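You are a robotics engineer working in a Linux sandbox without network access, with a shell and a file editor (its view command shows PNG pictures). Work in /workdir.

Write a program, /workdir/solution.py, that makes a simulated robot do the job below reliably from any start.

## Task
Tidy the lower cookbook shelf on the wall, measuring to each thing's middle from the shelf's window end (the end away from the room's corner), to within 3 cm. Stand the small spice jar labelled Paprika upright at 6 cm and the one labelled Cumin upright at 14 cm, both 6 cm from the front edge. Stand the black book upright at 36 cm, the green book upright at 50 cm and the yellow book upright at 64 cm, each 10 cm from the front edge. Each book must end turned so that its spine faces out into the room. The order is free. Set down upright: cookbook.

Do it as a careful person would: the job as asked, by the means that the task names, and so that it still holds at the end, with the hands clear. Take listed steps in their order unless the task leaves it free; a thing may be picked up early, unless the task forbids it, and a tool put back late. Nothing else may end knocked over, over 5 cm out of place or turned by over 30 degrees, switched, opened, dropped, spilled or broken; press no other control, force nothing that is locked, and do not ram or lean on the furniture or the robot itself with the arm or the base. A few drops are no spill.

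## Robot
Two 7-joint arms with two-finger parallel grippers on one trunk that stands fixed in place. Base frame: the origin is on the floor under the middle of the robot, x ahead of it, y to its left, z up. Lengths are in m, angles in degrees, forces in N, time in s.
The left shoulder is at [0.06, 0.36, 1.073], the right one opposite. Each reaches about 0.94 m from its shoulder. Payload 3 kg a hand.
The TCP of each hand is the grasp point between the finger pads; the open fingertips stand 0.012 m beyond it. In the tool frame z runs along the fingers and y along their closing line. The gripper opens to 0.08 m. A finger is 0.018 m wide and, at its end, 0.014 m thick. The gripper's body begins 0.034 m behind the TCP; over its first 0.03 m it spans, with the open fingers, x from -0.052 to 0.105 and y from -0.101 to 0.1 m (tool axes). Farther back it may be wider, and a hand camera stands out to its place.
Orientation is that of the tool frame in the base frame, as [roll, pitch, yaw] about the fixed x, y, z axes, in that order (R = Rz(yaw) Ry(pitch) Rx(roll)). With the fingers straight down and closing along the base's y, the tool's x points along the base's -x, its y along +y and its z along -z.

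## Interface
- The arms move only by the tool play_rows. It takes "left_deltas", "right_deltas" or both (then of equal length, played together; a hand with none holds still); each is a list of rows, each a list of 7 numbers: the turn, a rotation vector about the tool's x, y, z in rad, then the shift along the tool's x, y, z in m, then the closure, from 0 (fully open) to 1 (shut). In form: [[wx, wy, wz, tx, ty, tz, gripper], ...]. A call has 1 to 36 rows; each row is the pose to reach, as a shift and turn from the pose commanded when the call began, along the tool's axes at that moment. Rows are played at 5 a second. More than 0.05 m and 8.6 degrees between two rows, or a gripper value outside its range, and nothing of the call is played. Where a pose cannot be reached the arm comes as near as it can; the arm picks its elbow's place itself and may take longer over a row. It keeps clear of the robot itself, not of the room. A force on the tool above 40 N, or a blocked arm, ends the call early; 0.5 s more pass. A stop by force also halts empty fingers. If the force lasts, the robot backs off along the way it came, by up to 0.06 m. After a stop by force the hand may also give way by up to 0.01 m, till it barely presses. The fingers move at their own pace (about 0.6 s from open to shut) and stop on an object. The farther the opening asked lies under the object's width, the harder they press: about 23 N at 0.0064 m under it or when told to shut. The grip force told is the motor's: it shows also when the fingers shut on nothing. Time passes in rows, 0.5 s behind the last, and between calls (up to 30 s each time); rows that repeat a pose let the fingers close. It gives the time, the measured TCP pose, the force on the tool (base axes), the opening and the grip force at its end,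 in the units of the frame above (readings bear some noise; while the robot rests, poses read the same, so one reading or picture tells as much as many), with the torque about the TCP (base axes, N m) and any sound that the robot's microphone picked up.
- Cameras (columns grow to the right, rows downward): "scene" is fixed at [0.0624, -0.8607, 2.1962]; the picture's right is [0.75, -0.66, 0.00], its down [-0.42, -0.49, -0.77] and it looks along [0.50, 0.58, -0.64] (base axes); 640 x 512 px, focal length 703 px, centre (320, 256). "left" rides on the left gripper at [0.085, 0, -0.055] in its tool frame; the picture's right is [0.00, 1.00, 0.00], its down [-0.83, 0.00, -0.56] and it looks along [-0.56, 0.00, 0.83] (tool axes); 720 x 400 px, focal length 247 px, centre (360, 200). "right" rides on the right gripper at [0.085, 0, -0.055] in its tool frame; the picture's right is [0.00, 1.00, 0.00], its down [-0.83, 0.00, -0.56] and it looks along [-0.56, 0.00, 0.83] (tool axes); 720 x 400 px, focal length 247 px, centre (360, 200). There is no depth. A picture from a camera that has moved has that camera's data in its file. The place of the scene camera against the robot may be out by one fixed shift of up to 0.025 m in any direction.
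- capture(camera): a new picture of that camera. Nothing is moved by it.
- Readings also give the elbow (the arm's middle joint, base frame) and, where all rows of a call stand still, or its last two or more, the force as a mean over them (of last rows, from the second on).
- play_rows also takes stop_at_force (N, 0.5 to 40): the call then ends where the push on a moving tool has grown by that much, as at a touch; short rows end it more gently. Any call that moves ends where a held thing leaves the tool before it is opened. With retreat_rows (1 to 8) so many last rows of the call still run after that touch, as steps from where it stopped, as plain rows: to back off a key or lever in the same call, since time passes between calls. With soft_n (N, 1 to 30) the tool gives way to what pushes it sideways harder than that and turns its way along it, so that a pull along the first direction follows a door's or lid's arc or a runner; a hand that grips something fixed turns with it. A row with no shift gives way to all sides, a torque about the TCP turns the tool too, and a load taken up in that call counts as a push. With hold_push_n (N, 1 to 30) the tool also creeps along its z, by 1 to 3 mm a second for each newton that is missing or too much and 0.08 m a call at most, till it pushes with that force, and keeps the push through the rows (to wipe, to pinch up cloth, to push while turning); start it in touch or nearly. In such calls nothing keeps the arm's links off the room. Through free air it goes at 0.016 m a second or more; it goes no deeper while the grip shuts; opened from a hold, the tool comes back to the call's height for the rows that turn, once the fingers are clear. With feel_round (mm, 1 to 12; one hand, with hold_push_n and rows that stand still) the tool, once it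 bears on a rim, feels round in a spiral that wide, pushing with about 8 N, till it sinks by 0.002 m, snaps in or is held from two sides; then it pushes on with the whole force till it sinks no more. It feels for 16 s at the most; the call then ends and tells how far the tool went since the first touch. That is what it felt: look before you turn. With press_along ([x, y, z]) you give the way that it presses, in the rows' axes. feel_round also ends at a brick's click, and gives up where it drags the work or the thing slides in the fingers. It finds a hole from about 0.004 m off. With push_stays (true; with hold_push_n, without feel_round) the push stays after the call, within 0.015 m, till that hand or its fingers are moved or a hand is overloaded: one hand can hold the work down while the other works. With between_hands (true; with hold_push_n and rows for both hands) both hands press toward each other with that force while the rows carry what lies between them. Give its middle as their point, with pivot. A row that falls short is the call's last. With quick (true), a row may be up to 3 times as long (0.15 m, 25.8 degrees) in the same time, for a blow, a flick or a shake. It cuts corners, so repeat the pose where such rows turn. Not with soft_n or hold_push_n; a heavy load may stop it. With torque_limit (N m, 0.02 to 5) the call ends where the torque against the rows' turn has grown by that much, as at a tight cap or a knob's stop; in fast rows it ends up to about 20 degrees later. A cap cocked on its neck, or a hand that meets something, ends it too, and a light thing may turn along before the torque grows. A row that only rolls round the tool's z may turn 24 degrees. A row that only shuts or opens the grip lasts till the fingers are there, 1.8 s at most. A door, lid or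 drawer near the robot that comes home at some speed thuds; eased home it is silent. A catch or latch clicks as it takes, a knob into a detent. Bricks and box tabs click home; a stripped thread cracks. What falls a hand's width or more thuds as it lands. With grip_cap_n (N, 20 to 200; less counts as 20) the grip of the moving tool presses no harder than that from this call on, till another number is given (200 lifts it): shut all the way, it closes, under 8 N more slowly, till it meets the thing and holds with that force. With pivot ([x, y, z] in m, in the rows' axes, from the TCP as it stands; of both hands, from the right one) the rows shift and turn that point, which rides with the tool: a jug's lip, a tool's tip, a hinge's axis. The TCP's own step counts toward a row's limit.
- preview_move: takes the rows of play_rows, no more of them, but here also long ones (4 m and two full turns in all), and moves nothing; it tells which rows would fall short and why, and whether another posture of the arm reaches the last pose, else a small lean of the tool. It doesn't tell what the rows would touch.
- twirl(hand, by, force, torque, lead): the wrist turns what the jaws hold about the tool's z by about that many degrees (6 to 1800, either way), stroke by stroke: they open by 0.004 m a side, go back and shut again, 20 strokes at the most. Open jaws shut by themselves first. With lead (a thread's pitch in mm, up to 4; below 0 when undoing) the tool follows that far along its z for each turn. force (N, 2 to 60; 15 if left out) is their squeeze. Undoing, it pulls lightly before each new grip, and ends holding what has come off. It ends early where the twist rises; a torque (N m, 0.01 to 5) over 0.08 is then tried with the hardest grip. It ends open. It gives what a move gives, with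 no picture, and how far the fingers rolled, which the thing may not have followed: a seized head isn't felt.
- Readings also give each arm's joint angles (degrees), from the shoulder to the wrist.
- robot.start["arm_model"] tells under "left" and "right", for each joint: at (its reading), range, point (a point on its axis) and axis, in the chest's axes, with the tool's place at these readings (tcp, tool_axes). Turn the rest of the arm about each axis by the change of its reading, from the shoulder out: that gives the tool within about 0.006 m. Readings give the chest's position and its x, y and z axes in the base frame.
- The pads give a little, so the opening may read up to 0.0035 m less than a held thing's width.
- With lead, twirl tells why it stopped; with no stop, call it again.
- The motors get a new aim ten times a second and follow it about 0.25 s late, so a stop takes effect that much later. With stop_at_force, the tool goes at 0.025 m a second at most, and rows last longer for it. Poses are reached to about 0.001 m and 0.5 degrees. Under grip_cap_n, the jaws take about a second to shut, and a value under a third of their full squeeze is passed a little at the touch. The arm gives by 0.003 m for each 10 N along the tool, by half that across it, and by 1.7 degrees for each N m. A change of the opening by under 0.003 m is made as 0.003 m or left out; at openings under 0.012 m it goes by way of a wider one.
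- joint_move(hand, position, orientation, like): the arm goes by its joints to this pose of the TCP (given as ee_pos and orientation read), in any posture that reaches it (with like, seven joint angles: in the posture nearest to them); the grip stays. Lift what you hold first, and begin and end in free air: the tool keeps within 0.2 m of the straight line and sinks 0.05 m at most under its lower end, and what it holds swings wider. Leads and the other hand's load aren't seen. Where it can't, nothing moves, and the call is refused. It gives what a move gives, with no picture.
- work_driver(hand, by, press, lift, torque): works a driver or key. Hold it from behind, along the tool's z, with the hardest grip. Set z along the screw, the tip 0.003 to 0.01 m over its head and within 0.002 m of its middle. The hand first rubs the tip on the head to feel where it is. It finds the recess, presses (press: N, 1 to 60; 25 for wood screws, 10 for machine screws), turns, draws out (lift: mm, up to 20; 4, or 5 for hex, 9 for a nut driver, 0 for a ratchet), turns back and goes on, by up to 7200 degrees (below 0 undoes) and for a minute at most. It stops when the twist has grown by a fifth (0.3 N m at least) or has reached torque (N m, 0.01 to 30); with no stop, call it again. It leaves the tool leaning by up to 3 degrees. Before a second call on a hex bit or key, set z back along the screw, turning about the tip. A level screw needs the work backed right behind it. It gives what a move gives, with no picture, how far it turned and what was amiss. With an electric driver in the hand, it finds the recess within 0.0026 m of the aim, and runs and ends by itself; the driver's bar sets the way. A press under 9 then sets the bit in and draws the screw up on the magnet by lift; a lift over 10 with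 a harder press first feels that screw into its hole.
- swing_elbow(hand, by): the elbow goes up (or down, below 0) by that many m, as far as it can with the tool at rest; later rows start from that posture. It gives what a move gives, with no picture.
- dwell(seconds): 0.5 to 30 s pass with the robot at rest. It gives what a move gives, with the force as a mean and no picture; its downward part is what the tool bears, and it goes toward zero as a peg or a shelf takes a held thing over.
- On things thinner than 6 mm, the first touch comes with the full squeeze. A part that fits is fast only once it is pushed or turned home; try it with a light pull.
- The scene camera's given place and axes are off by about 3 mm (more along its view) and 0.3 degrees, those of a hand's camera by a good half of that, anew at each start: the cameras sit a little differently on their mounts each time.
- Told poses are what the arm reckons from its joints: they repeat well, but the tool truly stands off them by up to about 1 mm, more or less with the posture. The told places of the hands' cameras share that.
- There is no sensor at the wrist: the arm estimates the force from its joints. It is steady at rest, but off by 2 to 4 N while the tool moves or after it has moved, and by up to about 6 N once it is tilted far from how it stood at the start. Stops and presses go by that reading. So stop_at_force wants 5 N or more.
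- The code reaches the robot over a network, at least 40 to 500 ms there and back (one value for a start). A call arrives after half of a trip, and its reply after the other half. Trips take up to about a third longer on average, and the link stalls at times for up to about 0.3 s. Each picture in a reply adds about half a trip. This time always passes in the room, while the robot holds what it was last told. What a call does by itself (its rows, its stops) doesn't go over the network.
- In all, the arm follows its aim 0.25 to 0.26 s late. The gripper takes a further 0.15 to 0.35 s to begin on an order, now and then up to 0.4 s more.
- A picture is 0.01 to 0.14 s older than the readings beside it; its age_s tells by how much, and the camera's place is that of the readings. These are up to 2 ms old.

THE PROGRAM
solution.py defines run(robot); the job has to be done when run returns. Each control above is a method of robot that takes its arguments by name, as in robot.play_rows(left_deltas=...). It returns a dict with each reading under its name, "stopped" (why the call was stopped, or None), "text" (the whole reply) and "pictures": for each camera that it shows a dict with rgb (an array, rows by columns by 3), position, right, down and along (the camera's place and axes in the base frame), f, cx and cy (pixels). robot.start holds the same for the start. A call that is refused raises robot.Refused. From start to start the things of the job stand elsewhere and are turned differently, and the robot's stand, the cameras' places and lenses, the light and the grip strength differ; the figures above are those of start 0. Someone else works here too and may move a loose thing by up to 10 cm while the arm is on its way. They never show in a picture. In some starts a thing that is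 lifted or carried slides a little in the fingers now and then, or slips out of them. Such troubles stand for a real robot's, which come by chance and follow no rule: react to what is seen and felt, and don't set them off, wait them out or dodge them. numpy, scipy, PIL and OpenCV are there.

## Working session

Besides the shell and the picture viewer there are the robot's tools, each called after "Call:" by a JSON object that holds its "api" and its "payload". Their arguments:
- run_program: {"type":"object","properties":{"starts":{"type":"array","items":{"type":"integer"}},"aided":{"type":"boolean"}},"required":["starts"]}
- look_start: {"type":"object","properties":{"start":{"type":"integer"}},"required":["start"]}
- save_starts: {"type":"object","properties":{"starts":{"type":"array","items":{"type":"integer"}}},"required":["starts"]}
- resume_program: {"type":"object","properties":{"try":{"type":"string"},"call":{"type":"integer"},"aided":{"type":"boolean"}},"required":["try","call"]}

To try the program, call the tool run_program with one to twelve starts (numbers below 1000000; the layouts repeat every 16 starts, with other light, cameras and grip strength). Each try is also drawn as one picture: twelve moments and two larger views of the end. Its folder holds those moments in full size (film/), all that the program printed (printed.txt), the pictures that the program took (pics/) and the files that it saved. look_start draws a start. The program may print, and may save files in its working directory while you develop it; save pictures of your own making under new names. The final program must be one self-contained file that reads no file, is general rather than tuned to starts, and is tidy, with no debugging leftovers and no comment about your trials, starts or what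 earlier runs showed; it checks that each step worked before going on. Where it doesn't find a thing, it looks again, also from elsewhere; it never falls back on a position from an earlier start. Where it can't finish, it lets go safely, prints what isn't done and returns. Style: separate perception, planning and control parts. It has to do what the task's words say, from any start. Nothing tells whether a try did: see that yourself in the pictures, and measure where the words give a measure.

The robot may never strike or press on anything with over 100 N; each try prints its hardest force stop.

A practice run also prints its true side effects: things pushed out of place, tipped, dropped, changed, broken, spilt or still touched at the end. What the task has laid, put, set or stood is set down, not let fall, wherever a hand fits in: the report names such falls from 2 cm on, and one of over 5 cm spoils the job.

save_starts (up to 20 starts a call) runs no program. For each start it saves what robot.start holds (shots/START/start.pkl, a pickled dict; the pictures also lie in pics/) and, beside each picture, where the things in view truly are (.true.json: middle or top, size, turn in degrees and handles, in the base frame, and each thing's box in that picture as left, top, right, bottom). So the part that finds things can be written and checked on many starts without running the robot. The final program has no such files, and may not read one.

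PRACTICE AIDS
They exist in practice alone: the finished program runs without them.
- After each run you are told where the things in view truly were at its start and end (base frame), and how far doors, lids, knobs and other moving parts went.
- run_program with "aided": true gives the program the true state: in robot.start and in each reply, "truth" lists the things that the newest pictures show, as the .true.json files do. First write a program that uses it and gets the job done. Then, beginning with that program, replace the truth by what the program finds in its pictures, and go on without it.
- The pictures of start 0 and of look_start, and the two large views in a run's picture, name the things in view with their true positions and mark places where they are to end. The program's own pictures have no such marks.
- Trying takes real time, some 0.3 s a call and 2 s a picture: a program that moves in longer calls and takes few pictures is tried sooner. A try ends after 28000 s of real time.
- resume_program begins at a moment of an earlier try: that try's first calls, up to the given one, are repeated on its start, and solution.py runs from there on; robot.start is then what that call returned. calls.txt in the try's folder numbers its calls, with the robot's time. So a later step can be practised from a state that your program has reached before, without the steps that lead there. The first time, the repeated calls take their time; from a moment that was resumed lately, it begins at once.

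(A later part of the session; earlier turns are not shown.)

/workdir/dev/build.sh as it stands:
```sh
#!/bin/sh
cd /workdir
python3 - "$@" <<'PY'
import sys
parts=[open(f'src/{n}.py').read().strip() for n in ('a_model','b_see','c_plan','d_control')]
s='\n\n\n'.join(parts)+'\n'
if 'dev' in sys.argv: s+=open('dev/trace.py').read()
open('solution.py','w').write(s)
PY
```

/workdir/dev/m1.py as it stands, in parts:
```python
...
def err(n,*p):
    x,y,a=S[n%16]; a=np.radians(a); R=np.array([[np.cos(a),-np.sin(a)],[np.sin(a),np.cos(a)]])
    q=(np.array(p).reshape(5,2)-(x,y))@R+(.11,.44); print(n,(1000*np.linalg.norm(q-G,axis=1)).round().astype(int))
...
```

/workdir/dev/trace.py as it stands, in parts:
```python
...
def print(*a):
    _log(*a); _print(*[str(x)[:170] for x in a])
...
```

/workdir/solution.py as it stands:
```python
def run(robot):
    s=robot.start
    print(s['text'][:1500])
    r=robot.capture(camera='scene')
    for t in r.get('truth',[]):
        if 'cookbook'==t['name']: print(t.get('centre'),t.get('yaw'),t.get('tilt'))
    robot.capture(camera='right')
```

Call:
{"api": "resume_program", "payload": {"try": "025_start409", "call": 36, "aided": true}}

```text
start 409: the program ran to its end; ended at 86 s after 2 calls; force stops 0; side effects: none; picture: runs/027_start409/film.png
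truly, at the start (base frame, m): paprika jar middle [0.793, -0.039, 1.209], turned 142.0 degrees; lower cookbook shelf top [0.84, -0.01, 1.16], turned 90.0 degrees; cumin jar middle [0.802, 0.05, 1.209], turned -135.0 degrees; cookbook middle [0.815, 0.153, 1.26], turned -90.0 degrees; cookbook middle [0.81, 0.239, 1.265], turned -90.0 degrees; cookbook middle [0.82, 0.329, 1.27], turned -90.0 degrees; paprika jar flip lid middle [0.794, -0.038, 1.261], turned to -0.0 degrees (shut 0.0, open 125.0)
truly, at the end (base frame, m): paprika jar middle [0.78, -0.386, 1.209], turned 117.0 degrees; lower cookbook shelf top [0.84, -0.01, 1.16], turned 90.0 degrees; cumin jar middle [0.802, 0.05, 1.209], turned -135.0 degrees; cookbook middle [0.815, 0.153, 1.26], turned -90.0 degrees; cookbook middle [0.81, 0.239, 1.265], turned -90.0 degrees; cookbook middle [0.82, 0.329, 1.27], turned -90.0 degrees; cookbook middle [0.829, 0.297, 1.531], turned -88.0 degrees; woven basket middle [0.814, -0.26, 1.57], turned -90.0 degrees; cumin jar flip lid middle [0.801, 0.051, 1.261], turned to -0.0 degrees (shut 0.0, open 125.0); paprika jar flip lid middle [0.781, -0.385, 1.261], turned to -0.0 degrees (shut 0.0, open 125.0)
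truly, parts that move: paprika jar flip lid turns from 0 (shut) to 125 (open) degrees: -0 at the start, -0 to -0 on the way, -0 at the end; cumin jar flip lid turns from 0 (shut) to 125 (open) degrees: -0 at the start, -0 to -0 on the way, -0 at the end; waffle iron lid turns from 0 (shut) to 100 (open) degrees: -0 at the start, -0 to -0 on the way, -0 at the end
t: 85.4
left_ee_pos: [0.5679, 0.234, 1.4247]
left_orientation: [179.9, 35.8, 159.5]
left_contact_force: [1.5, 0.0, -1.7]
left_torque: [-0.03, -0.04, -0.22]
left_grip_width: 0.08
left_grip_force: 0.1
left_joint angles: [26.2, -21.1, -10.2, 101.3, -0.9, 63.8, -4.9]
left_elbow: [0.0321, 0.3899, 1.3969]
right_ee_pos: [0.5293, -0.354, 1.6036]
right_orientation: [-74.7, -47.7, -158.4]
right_contact_force: [-4.5, 2.3, 2.6]
right_torque: [0.44, 0.17, -0.06]
right_grip_width: 0.0601
right_grip_force: 0.0
right_joint angles: [5.0, -23.6, 12.4, 101.3, -92.2, 72.8, -58.0]
right_elbow: [0.0059, -0.3472, 1.3951]
right joints allow a turn about the tool's z of: [170.0, -150.0]
chest position: [0.0001, 0.0001, 1.073]
chest axes: [[1.0, 0.0, -0.0001], [0.0, 1.0, 0.0], [0.0001, 0.0, 1.0]]
[0.815, 0.153, 1.26] -90.0 0
[0.81, 0.239, 1.265] -90.0 0
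[0.82, 0.329, 1.27] -90.0 0
[0.829, 0.297, 1.531] -88.0 0
```

```bash
cd /workdir; dev/build.sh; cmp solution.py dev/final_025.py && echo same
```

```text
same
```

Call:
{"api": "run_program", "payload": {"starts": [412,413,414,415,5013,77717,123458,250009,399996,600021,812346,999991]}}

```text
start 412: the program ran to its end; ended at 306 s after 149 calls; force stops 0; side effects: none; picture: runs/028_start412/film.png
truly, at the start (base frame, m): paprika jar middle [0.783, -0.045, 1.209], turned -153.0 degrees; lower cookbook shelf top [0.84, -0.01, 1.16], turned 90.0 degrees; cumin jar middle [0.775, 0.045, 1.209], turned 43.0 degrees; cookbook middle [0.815, 0.153, 1.26], turned -90.0 degrees; cookbook middle [0.81, 0.239, 1.265], turned -90.0 degrees; cookbook middle [0.82, 0.329, 1.27], turned -90.0 degrees; paprika jar flip lid middle [0.783, -0.044, 1.261], turned to -0.0 degrees (shut 0.0, open 125.0); cumin jar flip lid middle [0.776, 0.044, 1.261], turned to -0.0 degrees (shut 0.0, open 125.0); woven basket middle [0.814, -0.26, 1.57], turned -90.0 degrees
truly, at the end (base frame, m): paprika jar middle [0.789, -0.392, 1.209], turned 173.0 degrees; cumin jar middle [0.793, -0.314, 1.209], turned 3.0 degrees; cookbook middle [0.832, -0.091, 1.26], turned -90.0 degrees; cookbook middle [0.829, 0.047, 1.265], turned -90.0 degrees; cookbook middle [0.826, 0.187, 1.27], turned -90.0 degrees; cumin jar flip lid middle [0.793, -0.314, 1.261], turned to -0.0 degrees (shut 0.0, open 125.0); paprika jar flip lid middle [0.789, -0.391, 1.261], turned to -0.0 degrees (shut 0.0, open 125.0); cookbook middle [0.829, 0.297, 1.531], turned -88.0 degrees; woven basket middle [0.814, -0.26, 1.57], turned -90.0 degrees
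truly, parts that move: paprika jar flip lid turns from 0 (shut) to 125 (open) degrees: -0 at the start, -0 to -0 on the way, -0 at the end; cumin jar flip lid turns from 0 (shut) to 125 (open) degrees: -0 at the start, -0 to -0 on the way, -0 at the end; waffle iron lid turns from 0 (shut) to 100 (open) degrees: -0 at the start, -0 to -0 on the way, -0 at the end
Done: both jars and all three books stand in their places.

start 413: the program ran to its end; ended at 258 s after 143 calls; force stops 0; side effects: none; picture: runs/028_start413/film.png
truly, at the start (base frame, m): paprika jar middle [0.609, -0.186, 1.209], turned -112.0 degrees; lower cookbook shelf top [0.64, -0.01, 1.16], turned 90.0 degrees; cumin jar middle [0.609, -0.028, 1.209], turned -98.0 degrees; cookbook middle [0.615, 0.153, 1.26], turned -90.0 degrees; cookbook middle [0.61, 0.239, 1.265], turned -90.0 degrees; cookbook middle [0.62, 0.329, 1.27], turned -90.0 degrees; cumin jar flip lid middle [0.608, -0.028, 1.261], turned to -0.0 degrees (shut 0.0, open 125.0); cookbook middle [0.629, 0.297, 1.531], turned -88.0 degrees; woven basket middle [0.614, -0.26, 1.57], turned -90.0 degrees; paprika jar flip lid middle [0.608, -0.186, 1.261], turned to -0.0 degrees (shut 0.0, open 125.0)
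truly, at the end (base frame, m): paprika jar middle [0.596, -0.389, 1.209], turned -97.0 degrees; cumin jar middle [0.593, -0.308, 1.209], turned -123.0 degrees; cookbook middle [0.633, -0.09, 1.26], turned -90.0 degrees; cookbook middle [0.634, 0.051, 1.265], turned -90.0 degrees; cookbook middle [0.631, 0.192, 1.27], turned -91.0 degrees; cumin jar flip lid middle [0.592, -0.308, 1.261], turned to -0.0 degrees (shut 0.0, open 125.0); woven basket middle [0.614, -0.26, 1.57], turned -90.0 degrees; cookbook middle [0.629, 0.297, 1.531], turned -88.0 degrees; paprika jar flip lid middle [0.595, -0.389, 1.261], turned to -0.0 degrees (shut 0.0, open 125.0)
truly, parts that move: cumin jar flip lid turns from 0 (shut) to 125 (open) degrees: -0 at the start, -0 to -0 on the way, -0 at the end; paprika jar flip lid turns from 0 (shut) to 125 (open) degrees: -0 at the start, -0 to -0 on the way, -0 at the end; waffle iron lid turns from 0 (shut) to 100 (open) degrees: -0 at the start, -0 to -0 on the way, -0 at the end; water filter tap turns from 0 (shut) to 45 (open) degrees: 0 at the start, 0 to 0 on the way, 0 at the end
Done: both jars and all three books stand in their places.

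start 414: the program ran to its end; ended at 235 s after 141 calls; force stops 0; side effects: none; picture: runs/028_start414/film.png
truly, at the start (base frame, m): paprika jar middle [0.703, -0.188, 1.209], turned 41.0 degrees; lower cookbook shelf top [0.74, -0.01, 1.16], turned 90.0 degrees; cumin jar middle [0.708, -0.022, 1.209], turned -75.0 degrees; cookbook middle [0.715, 0.153, 1.26], turned -90.0 degrees; cookbook middle [0.71, 0.239, 1.265], turned -90.0 degrees; cookbook middle [0.72, 0.329, 1.27], turned -90.0 degrees; woven basket middle [0.714, -0.26, 1.57], turned -90.0 degrees; paprika jar flip lid middle [0.704, -0.189, 1.261], turned to -0.0 degrees (shut 0.0, open 125.0); cumin jar flip lid middle [0.707, -0.022, 1.261], turned to -0.0 degrees (shut 0.0, open 125.0)
truly, at the end (base frame, m): paprika jar middle [0.693, -0.388, 1.209], turned 31.0 degrees; cumin jar middle [0.694, -0.309, 1.209], turned -101.0 degrees; cookbook middle [0.728, -0.089, 1.26], turned -90.0 degrees; cookbook middle [0.729, 0.052, 1.265], turned -90.0 degrees; cookbook middle [0.732, 0.191, 1.27], turned -90.0 degrees; cumin jar flip lid middle [0.693, -0.308, 1.261], turned to -0.0 degrees (shut 0.0, open 125.0); woven basket middle [0.714, -0.26, 1.57], turned -90.0 degrees; cookbook middle [0.729, 0.297, 1.531], turned -88.0 degrees; paprika jar flip lid middle [0.694, -0.388, 1.261], turned to -0.0 degrees (shut 0.0, open 125.0)
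truly, parts that move: paprika jar flip lid turns from 0 (shut) to 125 (open) degrees: -0 at the start, -0 to -0 on the way, -0 at the end; cumin jar flip lid turns from 0 (shut) to 125 (open) degrees: -0 at the start, -0 to -0 on the way, -0 at the end; waffle iron lid turns from 0 (shut) to 100 (open) degrees: -0 at the start, -0 to -0 on the way, -0 at the end
Done: both jars and all three books stand in their places.

start 415: the program ran to its end; ended at 264 s after 148 calls; force stops 0; side effects: none; picture: runs/028_start415/film.png
truly, at the start (base frame, m): paprika jar middle [0.69, -0.13, 1.209], turned -90.0 degrees; lower cookbook shelf top [0.74, -0.01, 1.16], turned 90.0 degrees; cumin jar middle [0.677, 0.092, 1.209], turned 95.0 degrees; cookbook middle [0.715, 0.153, 1.26], turned -90.0 degrees; cookbook middle [0.71, 0.239, 1.265], turned -90.0 degrees; cookbook middle [0.72, 0.329, 1.27], turned -90.0 degrees; paprika jar flip lid middle [0.689, -0.13, 1.261], turned to -0.0 degrees (shut 0.0, open 125.0); woven basket middle [0.714, -0.26, 1.57], turned -90.0 degrees; cumin jar flip lid middle [0.678, 0.092, 1.261], turned to -0.0 degrees (shut 0.0, open 125.0)
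truly, at the end (base frame, m): paprika jar middle [0.695, -0.39, 1.209], turned -114.0 degrees; cumin jar middle [0.69, -0.308, 1.209], turned 11.0 degrees; cookbook middle [0.732, -0.088, 1.26], turned -90.0 degrees; cookbook middle [0.733, 0.051, 1.265], turned -91.0 degrees; cookbook middle [0.727, 0.191, 1.27], turned -90.0 degrees; cumin jar flip lid middle [0.69, -0.308, 1.261], turned to -0.0 degrees (shut 0.0, open 125.0); woven basket middle [0.714, -0.26, 1.57], turned -90.0 degrees; cookbook middle [0.729, 0.297, 1.531], turned -88.0 degrees; paprika jar flip lid middle [0.694, -0.39, 1.261], turned to -0.0 degrees (shut 0.0, open 125.0)
truly, parts that move: paprika jar flip lid turns from 0 (shut) to 125 (open) degrees: -0 at the start, -0 to -0 on the way, -0 at the end; cumin jar flip lid turns from 0 (shut) to 125 (open) degrees: -0 at the start, -0 to -0 on the way, -0 at the end; waffle iron lid turns from 0 (shut) to 100 (open) degrees: -0 at the start, -0 to -0 on the way, -0 at the end
Done: both jars and all three books stand in their places.

start 5013: the program ran to its end; ended at 380 s after 187 calls; force stops 0; side effects: none; picture: runs/028_start5013/film.png
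truly, at the start (base frame, m): paprika jar middle [0.521, 0.322, 1.209], turned 16.0 degrees; lower cookbook shelf top [0.46, 0.445, 1.16], turned 135.0 degrees; cumin jar middle [0.407, 0.45, 1.209], turned -135.0 degrees; cookbook middle [0.327, 0.543, 1.26], turned -45.0 degrees; cookbook middle [0.262, 0.6, 1.265], turned -45.0 degrees; cookbook middle [0.206, 0.671, 1.27], turned -45.0 degrees; cumin jar flip lid middle [0.406, 0.451, 1.261], turned to -0.0 degrees (shut 0.0, open 125.0); cookbook middle [0.235, 0.655, 1.531], turned -43.0 degrees; paprika jar flip lid middle [0.521, 0.321, 1.261], turned to -0.0 degrees (shut 0.0, open 125.0); woven basket middle [0.618, 0.25, 1.57], turned -45.0 degrees; waffle iron switch middle [0.672, -0.283, 0.935], turned to -0.0 degrees (shut 0.0, open 44.0); waffle iron lid middle [0.779, -0.196, 1.005], turned to -0.0 degrees (shut 0.0, open 100.0); waffle iron middle [0.781, -0.194, 0.95], turned -45.0 degrees
truly, at the end (base frame, m): paprika jar middle [0.69, 0.146, 1.209], turned -4.0 degrees; cumin jar middle [0.637, 0.199, 1.209], turned 145.0 degrees; cookbook middle [0.504, 0.382, 1.26], turned -45.0 degrees; cookbook middle [0.405, 0.481, 1.265], turned -46.0 degrees; cookbook middle [0.308, 0.581, 1.27], turned -45.0 degrees; cookbook middle [0.235, 0.655, 1.531], turned -43.0 degrees; cumin jar flip lid middle [0.638, 0.2, 1.261], turned to -0.0 degrees (shut 0.0, open 125.0); paprika jar flip lid middle [0.69, 0.145, 1.261], turned to -0.0 degrees (shut 0.0, open 125.0); woven basket middle [0.618, 0.25, 1.57], turned -45.0 degrees
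truly, parts that move: cumin jar flip lid turns from 0 (shut) to 125 (open) degrees: -0 at the start, -0 to -0 on the way, -0 at the end; paprika jar flip lid turns from 0 (shut) to 125 (open) degrees: -0 at the start, -0 to -0 on the way, -0 at the end; waffle iron switch turns from 0 (shut) to 44 (open) degrees: -0 at the start, -0 to -0 on the way, -0 at the end; waffle iron lid turns from 0 (shut) to 100 (open) degrees: -0 at the start, -0 to -0 on the way, -0 at the end
Looking again: the paprika jar seems to have moved
Looking again: the paprika jar seems to have moved
Done: both jars and all three books stand in their places.

start 77717: the program ran to its end; ended at 315 s after 152 calls; force stops 0; side effects: none; picture: runs/028_start77717/film.png
truly, at the start (base frame, m): paprika jar middle [0.521, 0.322, 1.209], turned 16.0 degrees; lower cookbook shelf top [0.46, 0.445, 1.16], turned 135.0 degrees; cumin jar middle [0.407, 0.45, 1.209], turned -135.0 degrees; cookbook middle [0.327, 0.543, 1.26], turned -45.0 degrees; cookbook middle [0.262, 0.6, 1.265], turned -45.0 degrees; cookbook middle [0.206, 0.671, 1.27], turned -45.0 degrees; cumin jar flip lid middle [0.406, 0.451, 1.261], turned to -0.0 degrees (shut 0.0, open 125.0); paprika jar flip lid middle [0.521, 0.321, 1.261], turned to -0.0 degrees (shut 0.0, open 125.0); cookbook middle [0.235, 0.655, 1.531], turned -43.0 degrees; woven basket middle [0.618, 0.25, 1.57], turned -45.0 degrees
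truly, at the end (base frame, m): paprika jar middle [0.695, 0.138, 1.209], turned -4.0 degrees; cumin jar middle [0.64, 0.202, 1.209], turned 170.0 degrees; cookbook middle [0.511, 0.384, 1.26], turned -45.0 degrees; cookbook middle [0.409, 0.481, 1.265], turned -45.0 degrees; cookbook middle [0.31, 0.579, 1.27], turned -45.0 degrees; cookbook middle [0.235, 0.655, 1.531], turned -43.0 degrees; paprika jar flip lid middle [0.695, 0.138, 1.261], turned to -0.0 degrees (shut 0.0, open 125.0); cumin jar flip lid middle [0.641, 0.203, 1.261], turned to -0.0 degrees (shut 0.0, open 125.0); woven basket middle [0.618, 0.25, 1.57], turned -45.0 degrees
truly, parts that move: cumin jar flip lid turns from 0 (shut) to 125 (open) degrees: -0 at the start, -0 to -0 on the way, -0 at the end; paprika jar flip lid turns from 0 (shut) to 125 (open) degrees: -0 at the start, -0 to -0 on the way, -0 at the end; waffle iron lid turns from 0 (shut) to 100 (open) degrees: -0 at the start, -0 to -0 on the way, -0 at the end
Done: both jars and all three books stand in their places.

start 123458: the program ran to its end; ended at 356 s after 188 calls; force stops 0; side effects: none; picture: runs/028_start123458/film.png
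truly, at the start (base frame, m): paprika jar middle [0.686, -0.224, 1.209], turned -22.0 degrees; lower cookbook shelf top [0.74, -0.01, 1.16], turned 90.0 degrees; cumin jar middle [0.667, -0.108, 1.209], turned 86.0 degrees; cookbook middle [0.715, 0.153, 1.26], turned -90.0 degrees; cookbook middle [0.71, 0.239, 1.265], turned -90.0 degrees; cookbook middle [0.72, 0.329, 1.27], turned -90.0 degrees; cumin jar flip lid middle [0.668, -0.108, 1.261], turned to -0.0 degrees (shut 0.0, open 125.0); woven basket middle [0.714, -0.26, 1.57], turned -90.0 degrees; paprika jar flip lid middle [0.686, -0.225, 1.261], turned to -0.0 degrees (shut 0.0, open 125.0)
truly, at the end (base frame, m): paprika jar middle [0.682, -0.386, 1.209], turned -65.0 degrees; cumin jar middle [0.686, -0.307, 1.209], turned 59.0 degrees; cookbook middle [0.726, -0.089, 1.26], turned -90.0 degrees; cookbook middle [0.73, 0.051, 1.265], turned -90.0 degrees; cookbook middle [0.728, 0.19, 1.27], turned -90.0 degrees; cumin jar flip lid middle [0.687, -0.308, 1.261], turned to -0.0 degrees (shut 0.0, open 125.0); paprika jar flip lid middle [0.681, -0.386, 1.261], turned to -0.0 degrees (shut 0.0, open 125.0); cookbook middle [0.729, 0.297, 1.531], turned -88.0 degrees; woven basket middle [0.714, -0.26, 1.57], turned -90.0 degrees
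truly, parts that move: cumin jar flip lid turns from 0 (shut) to 125 (open) degrees: -0 at the start, -0 to -0 on the way, -0 at the end; paprika jar flip lid turns from 0 (shut) to 125 (open) degrees: -0 at the start, -0 to -0 on the way, -0 at the end; waffle iron lid turns from 0 (shut) to 100 (open) degrees: -0 at the start, -0 to -0 on the way, -0 at the end; water filter tap turns from 0 (shut) to 45 (open) degrees: 0 at the start, 0 to 0 on the way, 0 at the end
Looking again: the paprika jar seems to have moved
Looking again: stopped in row 5 (right hand): the force on the tool changed by as much as was asked; the commanded pose now lies on the row's line, as far along as the tool got
Done: both jars and all three books stand in their places.

start 250009: the program ran to its end; ended at 325 s after 151 calls; force stops 0; side effects: none; picture: runs/028_start250009/film.png
truly, at the start (base frame, m): paprika jar middle [0.793, -0.039, 1.209], turned 142.0 degrees; cumin jar middle [0.802, 0.05, 1.209], turned -135.0 degrees; cookbook middle [0.815, 0.153, 1.26], turned -90.0 degrees; cookbook middle [0.81, 0.239, 1.265], turned -90.0 degrees; cookbook middle [0.82, 0.329, 1.27], turned -90.0 degrees; paprika jar flip lid middle [0.794, -0.038, 1.261], turned to -0.0 degrees (shut 0.0, open 125.0); cookbook middle [0.829, 0.297, 1.531], turned -88.0 degrees; cumin jar flip lid middle [0.801, 0.051, 1.261], turned to -0.0 degrees (shut 0.0, open 125.0); woven basket middle [0.814, -0.26, 1.57], turned -90.0 degrees
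truly, at the end (base frame, m): paprika jar middle [0.79, -0.388, 1.209], turned 117.0 degrees; cumin jar middle [0.794, -0.309, 1.209], turned 180.0 degrees; cookbook middle [0.832, -0.09, 1.26], turned -91.0 degrees; cookbook middle [0.833, 0.05, 1.265], turned -90.0 degrees; cookbook middle [0.828, 0.19, 1.27], turned -90.0 degrees; cumin jar flip lid middle [0.794, -0.308, 1.261], turned to -0.0 degrees (shut 0.0, open 125.0); paprika jar flip lid middle [0.79, -0.388, 1.261], turned to -0.0 degrees (shut 0.0, open 125.0); cookbook middle [0.829, 0.297, 1.531], turned -88.0 degrees; woven basket middle [0.814, -0.26, 1.57], turned -90.0 degrees
truly, parts that move: paprika jar flip lid turns from 0 (shut) to 125 (open) degrees: -0 at the start, -0 to -0 on the way, -0 at the end; cumin jar flip lid turns from 0 (shut) to 125 (open) degrees: -0 at the start, -0 to -0 on the way, -0 at the end; waffle iron lid turns from 0 (shut) to 100 (open) degrees: -0 at the start, -0 to -0 on the way, -0 at the end
Done: both jars and all three books stand in their places.

start 399996: the program ran to its end; ended at 320 s after 149 calls; force stops 0; side effects: none; picture: runs/028_start399996/film.png
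truly, at the start (base frame, m): paprika jar middle [0.783, -0.045, 1.209], turned -153.0 degrees; lower cookbook shelf top [0.84, -0.01, 1.16], turned 90.0 degrees; cumin jar middle [0.775, 0.045, 1.209], turned 43.0 degrees; cookbook middle [0.815, 0.153, 1.26], turned -90.0 degrees; cookbook middle [0.81, 0.239, 1.265], turned -90.0 degrees; cookbook middle [0.82, 0.329, 1.27], turned -90.0 degrees; cumin jar flip lid middle [0.776, 0.044, 1.261], turned to -0.0 degrees (shut 0.0, open 125.0); cookbook middle [0.829, 0.297, 1.531], turned -88.0 degrees; paprika jar flip lid middle [0.783, -0.044, 1.261], turned to -0.0 degrees (shut 0.0, open 125.0)
truly, at the end (base frame, m): paprika jar middle [0.787, -0.393, 1.209], turned 173.0 degrees; cumin jar middle [0.789, -0.312, 1.209], turned 3.0 degrees; cookbook middle [0.829, -0.092, 1.26], turned -91.0 degrees; cookbook middle [0.825, 0.048, 1.265], turned -91.0 degrees; cookbook middle [0.827, 0.187, 1.27], turned -90.0 degrees; cumin jar flip lid middle [0.789, -0.313, 1.261], turned to -0.0 degrees (shut 0.0, open 125.0); paprika jar flip lid middle [0.787, -0.392, 1.261], turned to -0.0 degrees (shut 0.0, open 125.0); cookbook middle [0.829, 0.297, 1.531], turned -88.0 degrees; woven basket middle [0.814, -0.26, 1.57], turned -90.0 degrees
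truly, parts that move: cumin jar flip lid turns from 0 (shut) to 125 (open) degrees: -0 at the start, -0 to -0 on the way, -0 at the end; paprika jar flip lid turns from 0 (shut) to 125 (open) degrees: -0 at the start, -0 to -0 on the way, -0 at the end; waffle iron lid turns from 0 (shut) to 100 (open) degrees: -0 at the start, -0 to -0 on the way, -0 at the end
Done: both jars and all three books stand in their places.

start 600021: the program ran to its end; ended at 316 s after 155 calls; force stops 0; side effects: none; picture: runs/028_start600021/film.png
truly, at the start (base frame, m): paprika jar middle [0.521, 0.322, 1.209], turned 16.0 degrees; lower cookbook shelf top [0.46, 0.445, 1.16], turned 135.0 degrees; cumin jar middle [0.407, 0.45, 1.209], turned -135.0 degrees; cookbook middle [0.327, 0.543, 1.26], turned -45.0 degrees; cookbook middle [0.262, 0.6, 1.265], turned -45.0 degrees; cookbook middle [0.206, 0.671, 1.27], turned -45.0 degrees; cumin jar flip lid middle [0.406, 0.451, 1.261], turned to -0.0 degrees (shut 0.0, open 125.0); paprika jar flip lid middle [0.521, 0.321, 1.261], turned to -0.0 degrees (shut 0.0, open 125.0); cookbook middle [0.235, 0.655, 1.531], turned -43.0 degrees; woven basket middle [0.618, 0.25, 1.57], turned -45.0 degrees
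truly, at the end (base frame, m): paprika jar middle [0.692, 0.142, 1.209], turned -4.0 degrees; cumin jar middle [0.634, 0.198, 1.209], turned 145.0 degrees; cookbook middle [0.51, 0.384, 1.26], turned -45.0 degrees; cookbook middle [0.408, 0.481, 1.265], turned -46.0 degrees; cookbook middle [0.307, 0.58, 1.27], turned -45.0 degrees; cookbook middle [0.235, 0.655, 1.531], turned -43.0 degrees; cumin jar flip lid middle [0.635, 0.199, 1.261], turned to -0.0 degrees (shut 0.0, open 125.0); paprika jar flip lid middle [0.692, 0.141, 1.261], turned to -0.0 degrees (shut 0.0, open 125.0); woven basket middle [0.618, 0.25, 1.57], turned -45.0 degrees
truly, parts that move: cumin jar flip lid turns from 0 (shut) to 125 (open) degrees: -0 at the start, -0 to -0 on the way, -0 at the end; paprika jar flip lid turns from 0 (shut) to 125 (open) degrees: -0 at the start, -0 to -0 on the way, -0 at the end; waffle iron lid turns from 0 (shut) to 100 (open) degrees: -0 at the start, -0 to -0 on the way, -0 at the end
Done: both jars and all three books stand in their places.

start 812346: the program ran to its end; ended at 297 s after 152 calls; force stops 0; side effects: none; picture: runs/028_start812346/film.png
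truly, at the start (base frame, m): paprika jar middle [0.622, -0.08, 1.209], turned -87.0 degrees; lower cookbook shelf top [0.69, -0.01, 1.16], turned 90.0 degrees; cumin jar middle [0.621, 0.068, 1.209], turned 163.0 degrees; cookbook middle [0.665, 0.153, 1.26], turned -90.0 degrees; cookbook middle [0.66, 0.239, 1.265], turned -90.0 degrees; cookbook middle [0.67, 0.329, 1.27], turned -90.0 degrees; cumin jar flip lid middle [0.621, 0.069, 1.261], turned to -0.0 degrees (shut 0.0, open 125.0); paprika jar flip lid middle [0.621, -0.08, 1.261], turned to -0.0 degrees (shut 0.0, open 125.0); woven basket middle [0.664, -0.26, 1.57], turned -90.0 degrees; cookbook middle [0.679, 0.297, 1.531], turned -88.0 degrees
truly, at the end (base frame, m): paprika jar middle [0.638, -0.39, 1.209], turned -112.0 degrees; cumin jar middle [0.644, -0.312, 1.209], turned 123.0 degrees; cookbook middle [0.685, -0.092, 1.26], turned -90.0 degrees; cookbook middle [0.682, 0.049, 1.265], turned -90.0 degrees; cookbook middle [0.682, 0.188, 1.27], turned -90.0 degrees; cumin jar flip lid middle [0.645, -0.311, 1.261], turned to -0.0 degrees (shut 0.0, open 125.0); woven basket middle [0.664, -0.26, 1.57], turned -90.0 degrees; cookbook middle [0.679, 0.297, 1.531], turned -88.0 degrees; paprika jar flip lid middle [0.637, -0.39, 1.261], turned to -0.0 degrees (shut 0.0, open 125.0)
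truly, parts that move: cumin jar flip lid turns from 0 (shut) to 125 (open) degrees: -0 at the start, -0 to -0 on the way, -0 at the end; paprika jar flip lid turns from 0 (shut) to 125 (open) degrees: -0 at the start, -0 to -0 on the way, -0 at the end; waffle iron lid turns from 0 (shut) to 100 (open) degrees: -0 at the start, -0 to -0 on the way, -0 at the end
Done: both jars and all three books stand in their places.

start 999991: the program ran to its end; ended at 417 s after 200 calls; force stops 0; side effects: none; picture: runs/028_start999991/film.png
truly, at the start (base frame, m): paprika jar middle [0.708, -0.012, 1.209], turned -95.0 degrees; lower cookbook shelf top [0.74, 0.09, 1.16], turned 90.0 degrees; cumin jar middle [0.726, 0.148, 1.209], turned 135.0 degrees; cookbook middle [0.715, 0.253, 1.26], turned -90.0 degrees; cookbook middle [0.71, 0.339, 1.265], turned -90.0 degrees; cookbook middle [0.72, 0.429, 1.27], turned -90.0 degrees; cookbook middle [0.729, 0.397, 1.531], turned -88.0 degrees; cumin jar flip lid middle [0.727, 0.149, 1.261], turned to -0.0 degrees (shut 0.0, open 125.0); woven basket middle [0.714, -0.16, 1.57], turned -90.0 degrees; paprika jar flip lid middle [0.707, -0.012, 1.261], turned to -0.0 degrees (shut 0.0, open 125.0)
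truly, at the end (base frame, m): paprika jar middle [0.688, -0.284, 1.209], turned -122.0 degrees; cumin jar middle [0.69, -0.207, 1.209], turned 104.0 degrees; cookbook middle [0.727, 0.014, 1.26], turned -90.0 degrees; cookbook middle [0.728, 0.153, 1.265], turned -90.0 degrees; cookbook middle [0.729, 0.294, 1.27], turned -90.0 degrees; cumin jar flip lid middle [0.691, -0.207, 1.261], turned to -0.0 degrees (shut 0.0, open 125.0); woven basket middle [0.714, -0.16, 1.57], turned -90.0 degrees; paprika jar flip lid middle [0.687, -0.284, 1.261], turned to -0.0 degrees (shut 0.0, open 125.0); cookbook middle [0.729, 0.397, 1.531], turned -88.0 degrees
truly, parts that move: cumin jar flip lid turns from 0 (shut) to 125 (open) degrees: -0 at the start, -0 to -0 on the way, -0 at the end; paprika jar flip lid turns from 0 (shut) to 125 (open) degrees: -0 at the start, -0 to -0 on the way, -0 at the end; waffle iron lid turns from 0 (shut) to 100 (open) degrees: -0 at the start, -0 to -0 on the way, -0 at the end; water filter tap turns from 0 (shut) to 45 (open) degrees: 0 at the start, 0 to 0 on the way, 0 at the end
Looking again: the black book seems to have slid down in the fingers
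Looking again: the yellow book seems to have slid down in the fingers
Done: both jars and all three books stand in their places.
```

```bash
cd /workdir; python3 - <<'E'
import sys; sys.path.insert(0,'dev')
from m1 import err
err(412,.789,-.392,.793,-.314,.832,-.091,.829,.047,.826,.187)
err(413,.596,-.389,.593,-.308,.633,-.09,.634,.051,.631,.192)
err(414,.693,-.388,.694,-.309,.728,-.089,.729,.052,.732,.191)
err(415,.695,-.39,.69,-.308,.732,-.088,.733,.051,.727,.191)
err(5013,.69,.146,.637,.199,.504,.382,.405,.481,.308,.581)
err(77717,.695,.138,.64,.202,.511,.384,.409,.481,.31,.579)
err(123458,.682,-.386,.686,-.307,.726,-.089,.73,.051,.728,.19)
err(250009,.79,-.388,.794,-.309,.832,-.09,.833,.05,.828,.19)
err(399996,.787,-.393,.789,-.312,.829,-.092,.825,.048,.827,.187)
err(600021,.692,.142,.634,.198,.51,.384,.408,.481,.307,.58)
err(812346,.638,-.39,.644,-.312,.685,-.092,.682,.049,.682,.188)
err(999991,.688,-.284,.69,-.207,.727,.014,.728,.153,.729,.294)
E
for s in 5013 123458; do awk '{printf "%s:%d%s ", $1,$2,substr($4,1,2)}' runs/028_start$s/calls.txt; echo; echo; done
```

```text
412 [2 5 2 3 5]
413 [6 4 3 4 2]
414 [4 4 2 2 2]
415 [5 2 3 3 3]
5013 [6 2 6 6 4]
77717 [3 6 3 2 2]
123458 [9 5 4 1 2]
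250009 [2 4 2 3 2]
399996 [4 2 2 5 4]
600021 [2 3 3 3 5]
812346 [2 4 5 2 3]
999991 [6 3 5 4 4]
1:3pl 2:5pl 3:9pl 4:12pl 5:15pl 6:15ca 7:15ca 8:26pl 9:27pl 10:27ca 11:28ca 12:30pl 13:30pr 14:32pl 15:32ca 16:32ca 17:36pl 18:36ca 19:38pl 20:39pl 21:45pl 22:45ca 23:45ca 24:51pl 25:51ca 26:51ca 27:53pl 28:54pl 29:60pl 30:60ca 31:60ca 32:69pl 33:71pl 34:81pl 35:84pl 36:86pl 37:86ca 38:86ca 39:88pl 40:88pr 41:90pl 42:90ca 43:91ca 44:94pl 45:94ca 46:96pl 47:97pl 48:102pl 49:102ca 50:102ca 51:108pl 52:108ca 53:108ca 54:113pl 55:113ca 56:113ca 57:115pl 58:116pl 59:124pl 60:124ca 61:124ca 62:131pl 63:133pl 64:135pl 65:139pl 66:144pl 67:148pl 68:151pl 69:154pl 70:157pl 71:159pl 72:159ca 73:159ca 74:163pl 75:167pl 76:171pl 77:175pl 78:178pl 79:178ca 80:179ca 81:188pl 82:192pl 83:195pl 84:198pl 85:200pl 86:200ca 87:200ca 88:202pl 89:202pr 90:203pl 91:203ca 92:203ca 93:208pl 94:212pl 95:215pl 96:219pl 97:223pl 98:223ca 99:223ca 100:232pl 101:235pl 102:238pl 103:241pl 104:243pl 105:245pl 106:245ca 107:245ca 108:246pl 109:246pr 110:248pl 111:248ca 112:248ca 113:251pl 114:251ca 115:253pl 116:254pl 117:260pl 118:260ca 119:260ca 120:266pl 121:266ca 122:266ca 123:268pl 124:270pl 125:274pl 126:274ca 127:274ca 128:281pl 129:283pl 130:285pl 131:289pl 132:292pl 133:295pl 134:301pl 135:303pl 136:306pl 137:306ca 138:306ca 139:308pl 140:308pr 141:309pl 142:309ca 143:309ca 144:313pl 145:313ca 146:315pl 147:316pl 148:321pl 149:321ca 150:321ca 151:326pl 152:326ca 153:326ca 154:328pl 155:330pl 156:334pl 157:334ca 158:335ca 159:342pl 160:344pl 161:347pl 162:347ca 163:347ca 164:349pl 165:349pr 166:351pl 167:351ca 168:351ca 169:354pl 170:354ca 171:356pl 172:357pl 173:360pl 174:360ca 175:361ca 176:365pl 177:365ca 178:365ca 179:367pl 180:369pl 181:373pl 182:373ca 183:373ca 184:377pl 185:379pl 186:379ca 187:379ca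 

1:4pl 2:6pl 3:9pl 4:11pl 5:11ca 6:11ca 7:20pl 8:22pl 9:25pl 10:25ca 11:26ca 12:28pl 13:28pr 14:30pl 15:30ca 16:31ca 17:34pl 18:35ca 19:37pl 20:38pl 21:42pl 22:42ca 23:43ca 24:48pl 25:48ca 26:48ca 27:50pl 28:52pl 29:58pl 30:59ca 31:59ca 32:64pl 33:66pl 34:66ca 35:66ca 36:68pl 37:68pr 38:70pl 39:70ca 40:71ca 41:74pl 42:75ca 43:77pl 44:78pl 45:83pl 46:83ca 47:83ca 48:89pl 49:89ca 50:90ca 51:91pl 52:93pl 53:99pl 54:99ca 55:99ca 56:105pl 57:107pl 58:108ca 59:108ca 60:110pl 61:110pr 62:112pl 63:112ca 64:112ca 65:116pl 66:116ca 67:118pl 68:120pl 69:124pl 70:124ca 71:125ca 72:126pl 73:129pl 74:132pl 75:136pl 76:139pl 77:142pl 78:143ca 79:143ca 80:151pl 81:155pl 82:157pl 83:158ca 84:158ca 85:160pl 86:160pr 87:161pl 88:162ca 89:162ca 90:166pl 91:166ca 92:168pl 93:170pl 94:172pl 95:174pl 96:176pl 97:179pl 98:183pl 99:186pl 100:190pl 101:190ca 102:190ca 103:198pl 104:201pl 105:204pl 106:204ca 107:204ca 108:206pl 109:206pr 110:208pl 111:208ca 112:208ca 113:212pl 114:212ca 115:214pl 116:216pl 117:220pl 118:220ca 119:220ca 120:225pl 121:225ca 122:226ca 123:228pl 124:230pl 125:235pl 126:236ca 127:236ca 128:242pl 129:244pl 130:248pl 131:255pl 132:257pl 133:260pl 134:260ca 135:261ca 136:263pl 137:263pr 138:264pl 139:265ca 140:265ca 141:269pl 142:269ca 143:271pl 144:273pl 145:278pl 146:278ca 147:278ca 148:285pl 149:285ca 150:286ca 151:287pl 152:290pl 153:294pl 154:295ca 155:295ca 156:300pl 157:302pl 158:306pl 159:308pl 160:311pl 161:314pl 162:314ca 163:315ca 164:318pl 165:318pr 166:319pl 167:320ca 168:320ca 169:324pl 170:324ca 171:326pl 172:328pl 173:331pl 174:331ca 175:332ca 176:336pl 177:336ca 178:337ca 179:339pl 180:340pl 181:344pl 182:345ca 183:345ca 184:349pl 185:351pl 186:355pl 187:355ca 188:356ca 
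```

View /workdir/runs/028_start123458/film.png

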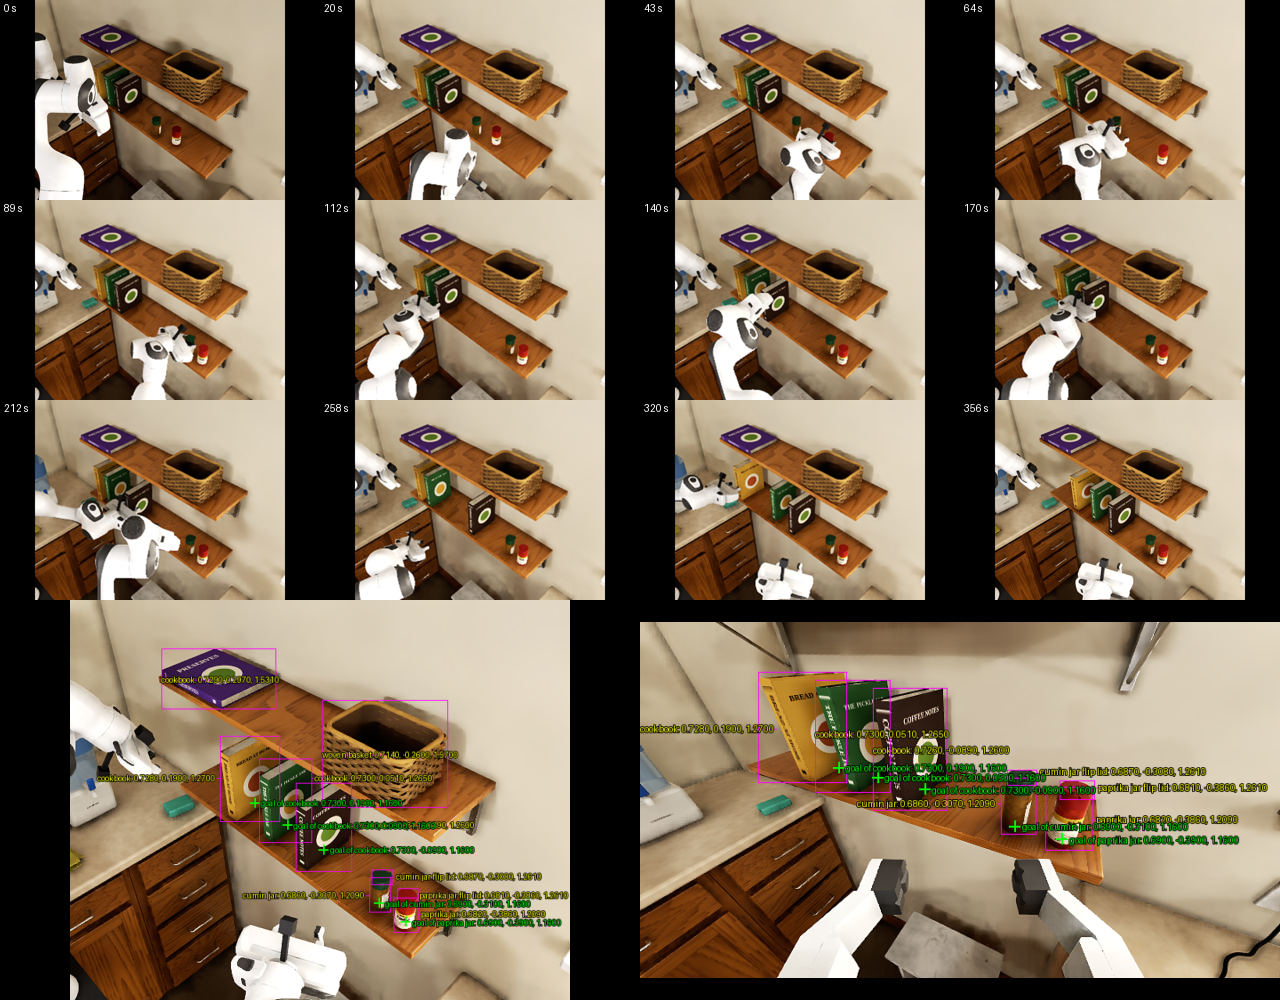

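View /workdir/runs/028_start5013/film.png

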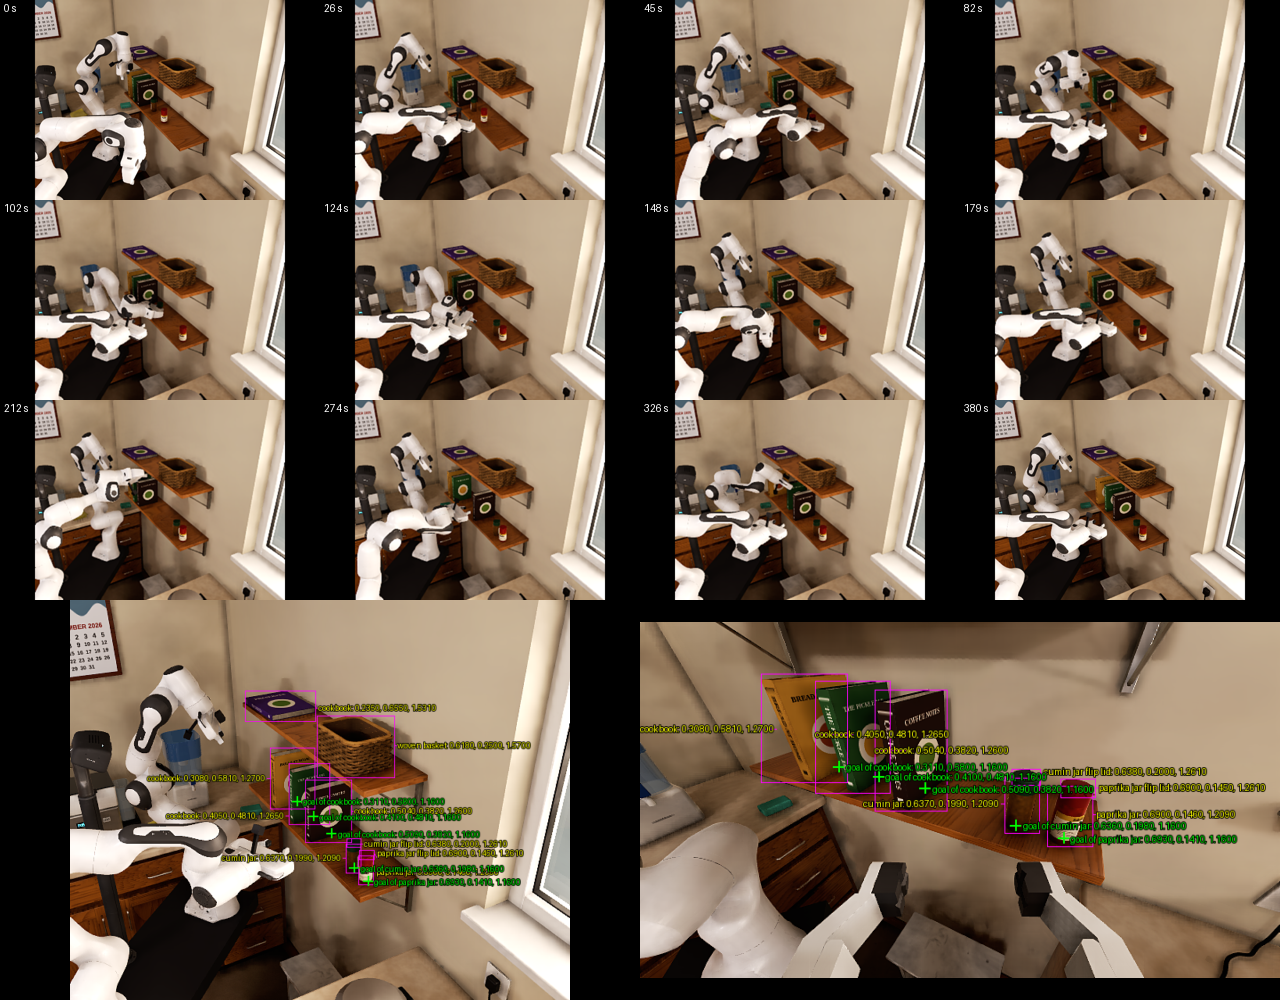

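```bash
cd /workdir; cat dev/r1.py | head -50; ls runs/028_start5013/pics | grep png | tr '\n' ' '; echo; ls runs/028_start123458/pics | grep png | tr '\n' ' '; cat > solution.py <<'E'
def run(robot):
    s=robot.start
    print([l for l in s['text'].splitlines() if l.startswith(('right_ee','right_con','right_grip','stopped'))])
    r=robot.capture(camera='scene')
    for t in r.get('truth',[]):
        if t['name'] in('cookbook','paprika jar'): print(t['name'],t.get('centre'),t.get('yaw'),t.get('tilt'))
E
```

```text
"""replay a survey from the pictures of a run without log: r1.py run n1,n2,.. [thing]"""
from replay import *
run=sys.argv[1]; start=int(re.search(r'start(\d+)',run).group(1)); S=true_shelf(start%16)
def vw(n):
    f=glob.glob(f'/workdir/runs/{run}/pics/{n:03d}_*.png')[0]; return view_of(dict(file=f,w=.08))
if __name__=='__main__':
    V=[vw(n) for n in eval(sys.argv[2])]; w=fresh(); w.shelf=S; print(w.find_shelf(V[:2]),shelf_err(w.shelf,S))
    w.survey(V[:2]); print([desc(t) for t in w.known()],w.lost)
    for v in V[2:]:
        if w.lost: w.survey(V[:2]+[v]); print([desc(t) for t in w.known()],w.lost)
    if len(sys.argv)>3:
        for s in w._finder(V[:2],sys.argv[3]).anywhere(): print(sdesc(s))
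    im=np.vstack([np.hstack([overlay(v,w),overlay(v,w,True)]) for v in V[:3]]); cv2.imwrite('view/a.png',im[...,::-1])
000_left.png 000_right.png 000_scene.png 008_left.png 009_right.png 013_left.png 014_right.png 019_left.png 020_right.png 022_right.png 028_left.png 029_right.png 032_left.png 033_right.png 038_left.png 039_right.png 047_left.png 048_right.png 053_left.png 054_right.png 057_left.png 062_left.png 063_right.png 066_left.png 067_right.png 070_left.png 071_right.png 076_left.png 077_right.png 092_left.png 093_right.png 101_left.png 102_right.png 110_left.png 111_right.png 115_left.png 116_right.png 123_left.png 124_right.png 133_left.png 134_right.png 138_left.png 139_right.png 141_right.png 146_left.png 147_right.png 149_left.png 150_right.png 155_left.png 156_right.png 168_left.png 169_right.png 173_left.png 174_right.png 176_left.png 180_left.png 181_right.png 184_left.png 185_right.png 189_left.png 190_right.png 195_left.png 196_right.png 200_left.png 201_right.png 203_left.png 207_left.png 208_right.png 211_left.png 212_right.png 216_left.png 217_right.png 220_left.png 221_right.png 
000_left.png 000_right.png 000_scene.png 006_left.png 008_right.png 014_left.png 015_right.png 019_left.png 021_right.png 023_right.png 029_left.png 030_right.png 033_left.png 034_right.png 039_left.png 040_right.png 044_left.png 045_right.png 050_left.png 051_right.png 053_right.png 059_left.png 060_right.png 063_left.png 064_right.png 069_left.png 070_right.png 074_left.png 075_right.png 080_left.png 081_right.png 083_right.png 088_left.png 089_right.png 099_left.png 100_right.png 105_left.png 106_right.png 111_left.png 112_right.png 114_right.png 127_left.png 128_right.png 133_left.png 134_right.png 138_left.png 139_right.png 142_left.png 146_left.png 147_right.png 150_left.png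 151_right.png 155_left.png 156_right.png 165_left.png 166_right.png 170_left.png 171_right.png 173_right.png 178_left.png 179_right.png 181_left.png 182_right.png 187_left.png 188_right.png 196_left.png 197_right.png 202_left.png 203_right.png 205_left.png 209_left.png 210_right.png 212_left.png 214_right.png 218_left.png 219_right.png 224_left.png 225_right.png 
```

Call:
{"api": "resume_program", "payload": {"try": "028_start123458", "call": 94, "aided": true}}

```text
start 123458: the program ran to its end; ended at 173 s after 1 calls; force stops 0; side effects: cookbook is still touched; picture: runs/029_start123458/film.png
truly, at the start (base frame, m): paprika jar middle [0.686, -0.224, 1.209], turned -22.0 degrees; lower cookbook shelf top [0.74, -0.01, 1.16], turned 90.0 degrees; cumin jar middle [0.667, -0.108, 1.209], turned 86.0 degrees; cookbook middle [0.715, 0.153, 1.26], turned -90.0 degrees; cookbook middle [0.71, 0.239, 1.265], turned -90.0 degrees; cookbook middle [0.72, 0.329, 1.27], turned -90.0 degrees; cumin jar flip lid middle [0.668, -0.108, 1.261], turned to -0.0 degrees (shut 0.0, open 125.0); woven basket middle [0.714, -0.26, 1.57], turned -90.0 degrees; paprika jar flip lid middle [0.686, -0.225, 1.261], turned to -0.0 degrees (shut 0.0, open 125.0)
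truly, at the end (base frame, m): paprika jar middle [0.682, -0.386, 1.209], turned -65.0 degrees; lower cookbook shelf top [0.74, -0.01, 1.16], turned 90.0 degrees; cumin jar middle [0.686, -0.307, 1.209], turned 59.0 degrees; cookbook middle [0.702, 0.051, 1.26], turned -90.0 degrees; cookbook middle [0.71, 0.239, 1.265], turned -90.0 degrees; cookbook middle [0.72, 0.329, 1.27], turned -90.0 degrees; cookbook middle [0.729, 0.297, 1.531], turned -88.0 degrees; cumin jar flip lid middle [0.687, -0.308, 1.261], turned to -0.0 degrees (shut 0.0, open 125.0); woven basket middle [0.714, -0.26, 1.57], turned -90.0 degrees; paprika jar flip lid middle [0.681, -0.386, 1.261], turned to -0.0 degrees (shut 0.0, open 125.0)
truly, parts that move: cumin jar flip lid turns from 0 (shut) to 125 (open) degrees: -0 at the start, -0 to -0 on the way, -0 at the end; paprika jar flip lid turns from 0 (shut) to 125 (open) degrees: -0 at the start, -0 to -0 on the way, -0 at the end; waffle iron lid turns from 0 (shut) to 100 (open) degrees: -0 at the start, -0 to -0 on the way, -0 at the end; waffle iron switch turns from 0 (shut) to 44 (open) degrees: -0 at the start, -0 to -0 on the way, -0 at the end
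['right_ee_pos: [0.6561, 0.05, 1.2751]', 'right_contact_force: [-3.7, 2.0, -5.6]', 'right_grip_width: 0.036', 'right_grip_force: 43.5', "stopped in row 5 (right hand): the force on the tool changed by as much as was asked; the commanded pose now lies on the row's line, as far along as the tool got"]
paprika jar [0.682, -0.386, 1.209] -65.0 0
cookbook [0.702, 0.051, 1.26] -90.0 0
cookbook [0.71, 0.239, 1.265] -90.0 0
cookbook [0.72, 0.329, 1.27] -90.0 0
cookbook [0.729, 0.297, 1.531] -88.0 0
```

```bash
cd /workdir; dev/build.sh; cmp solution.py dev/final_025.py && echo restored
```

```text
restored
```

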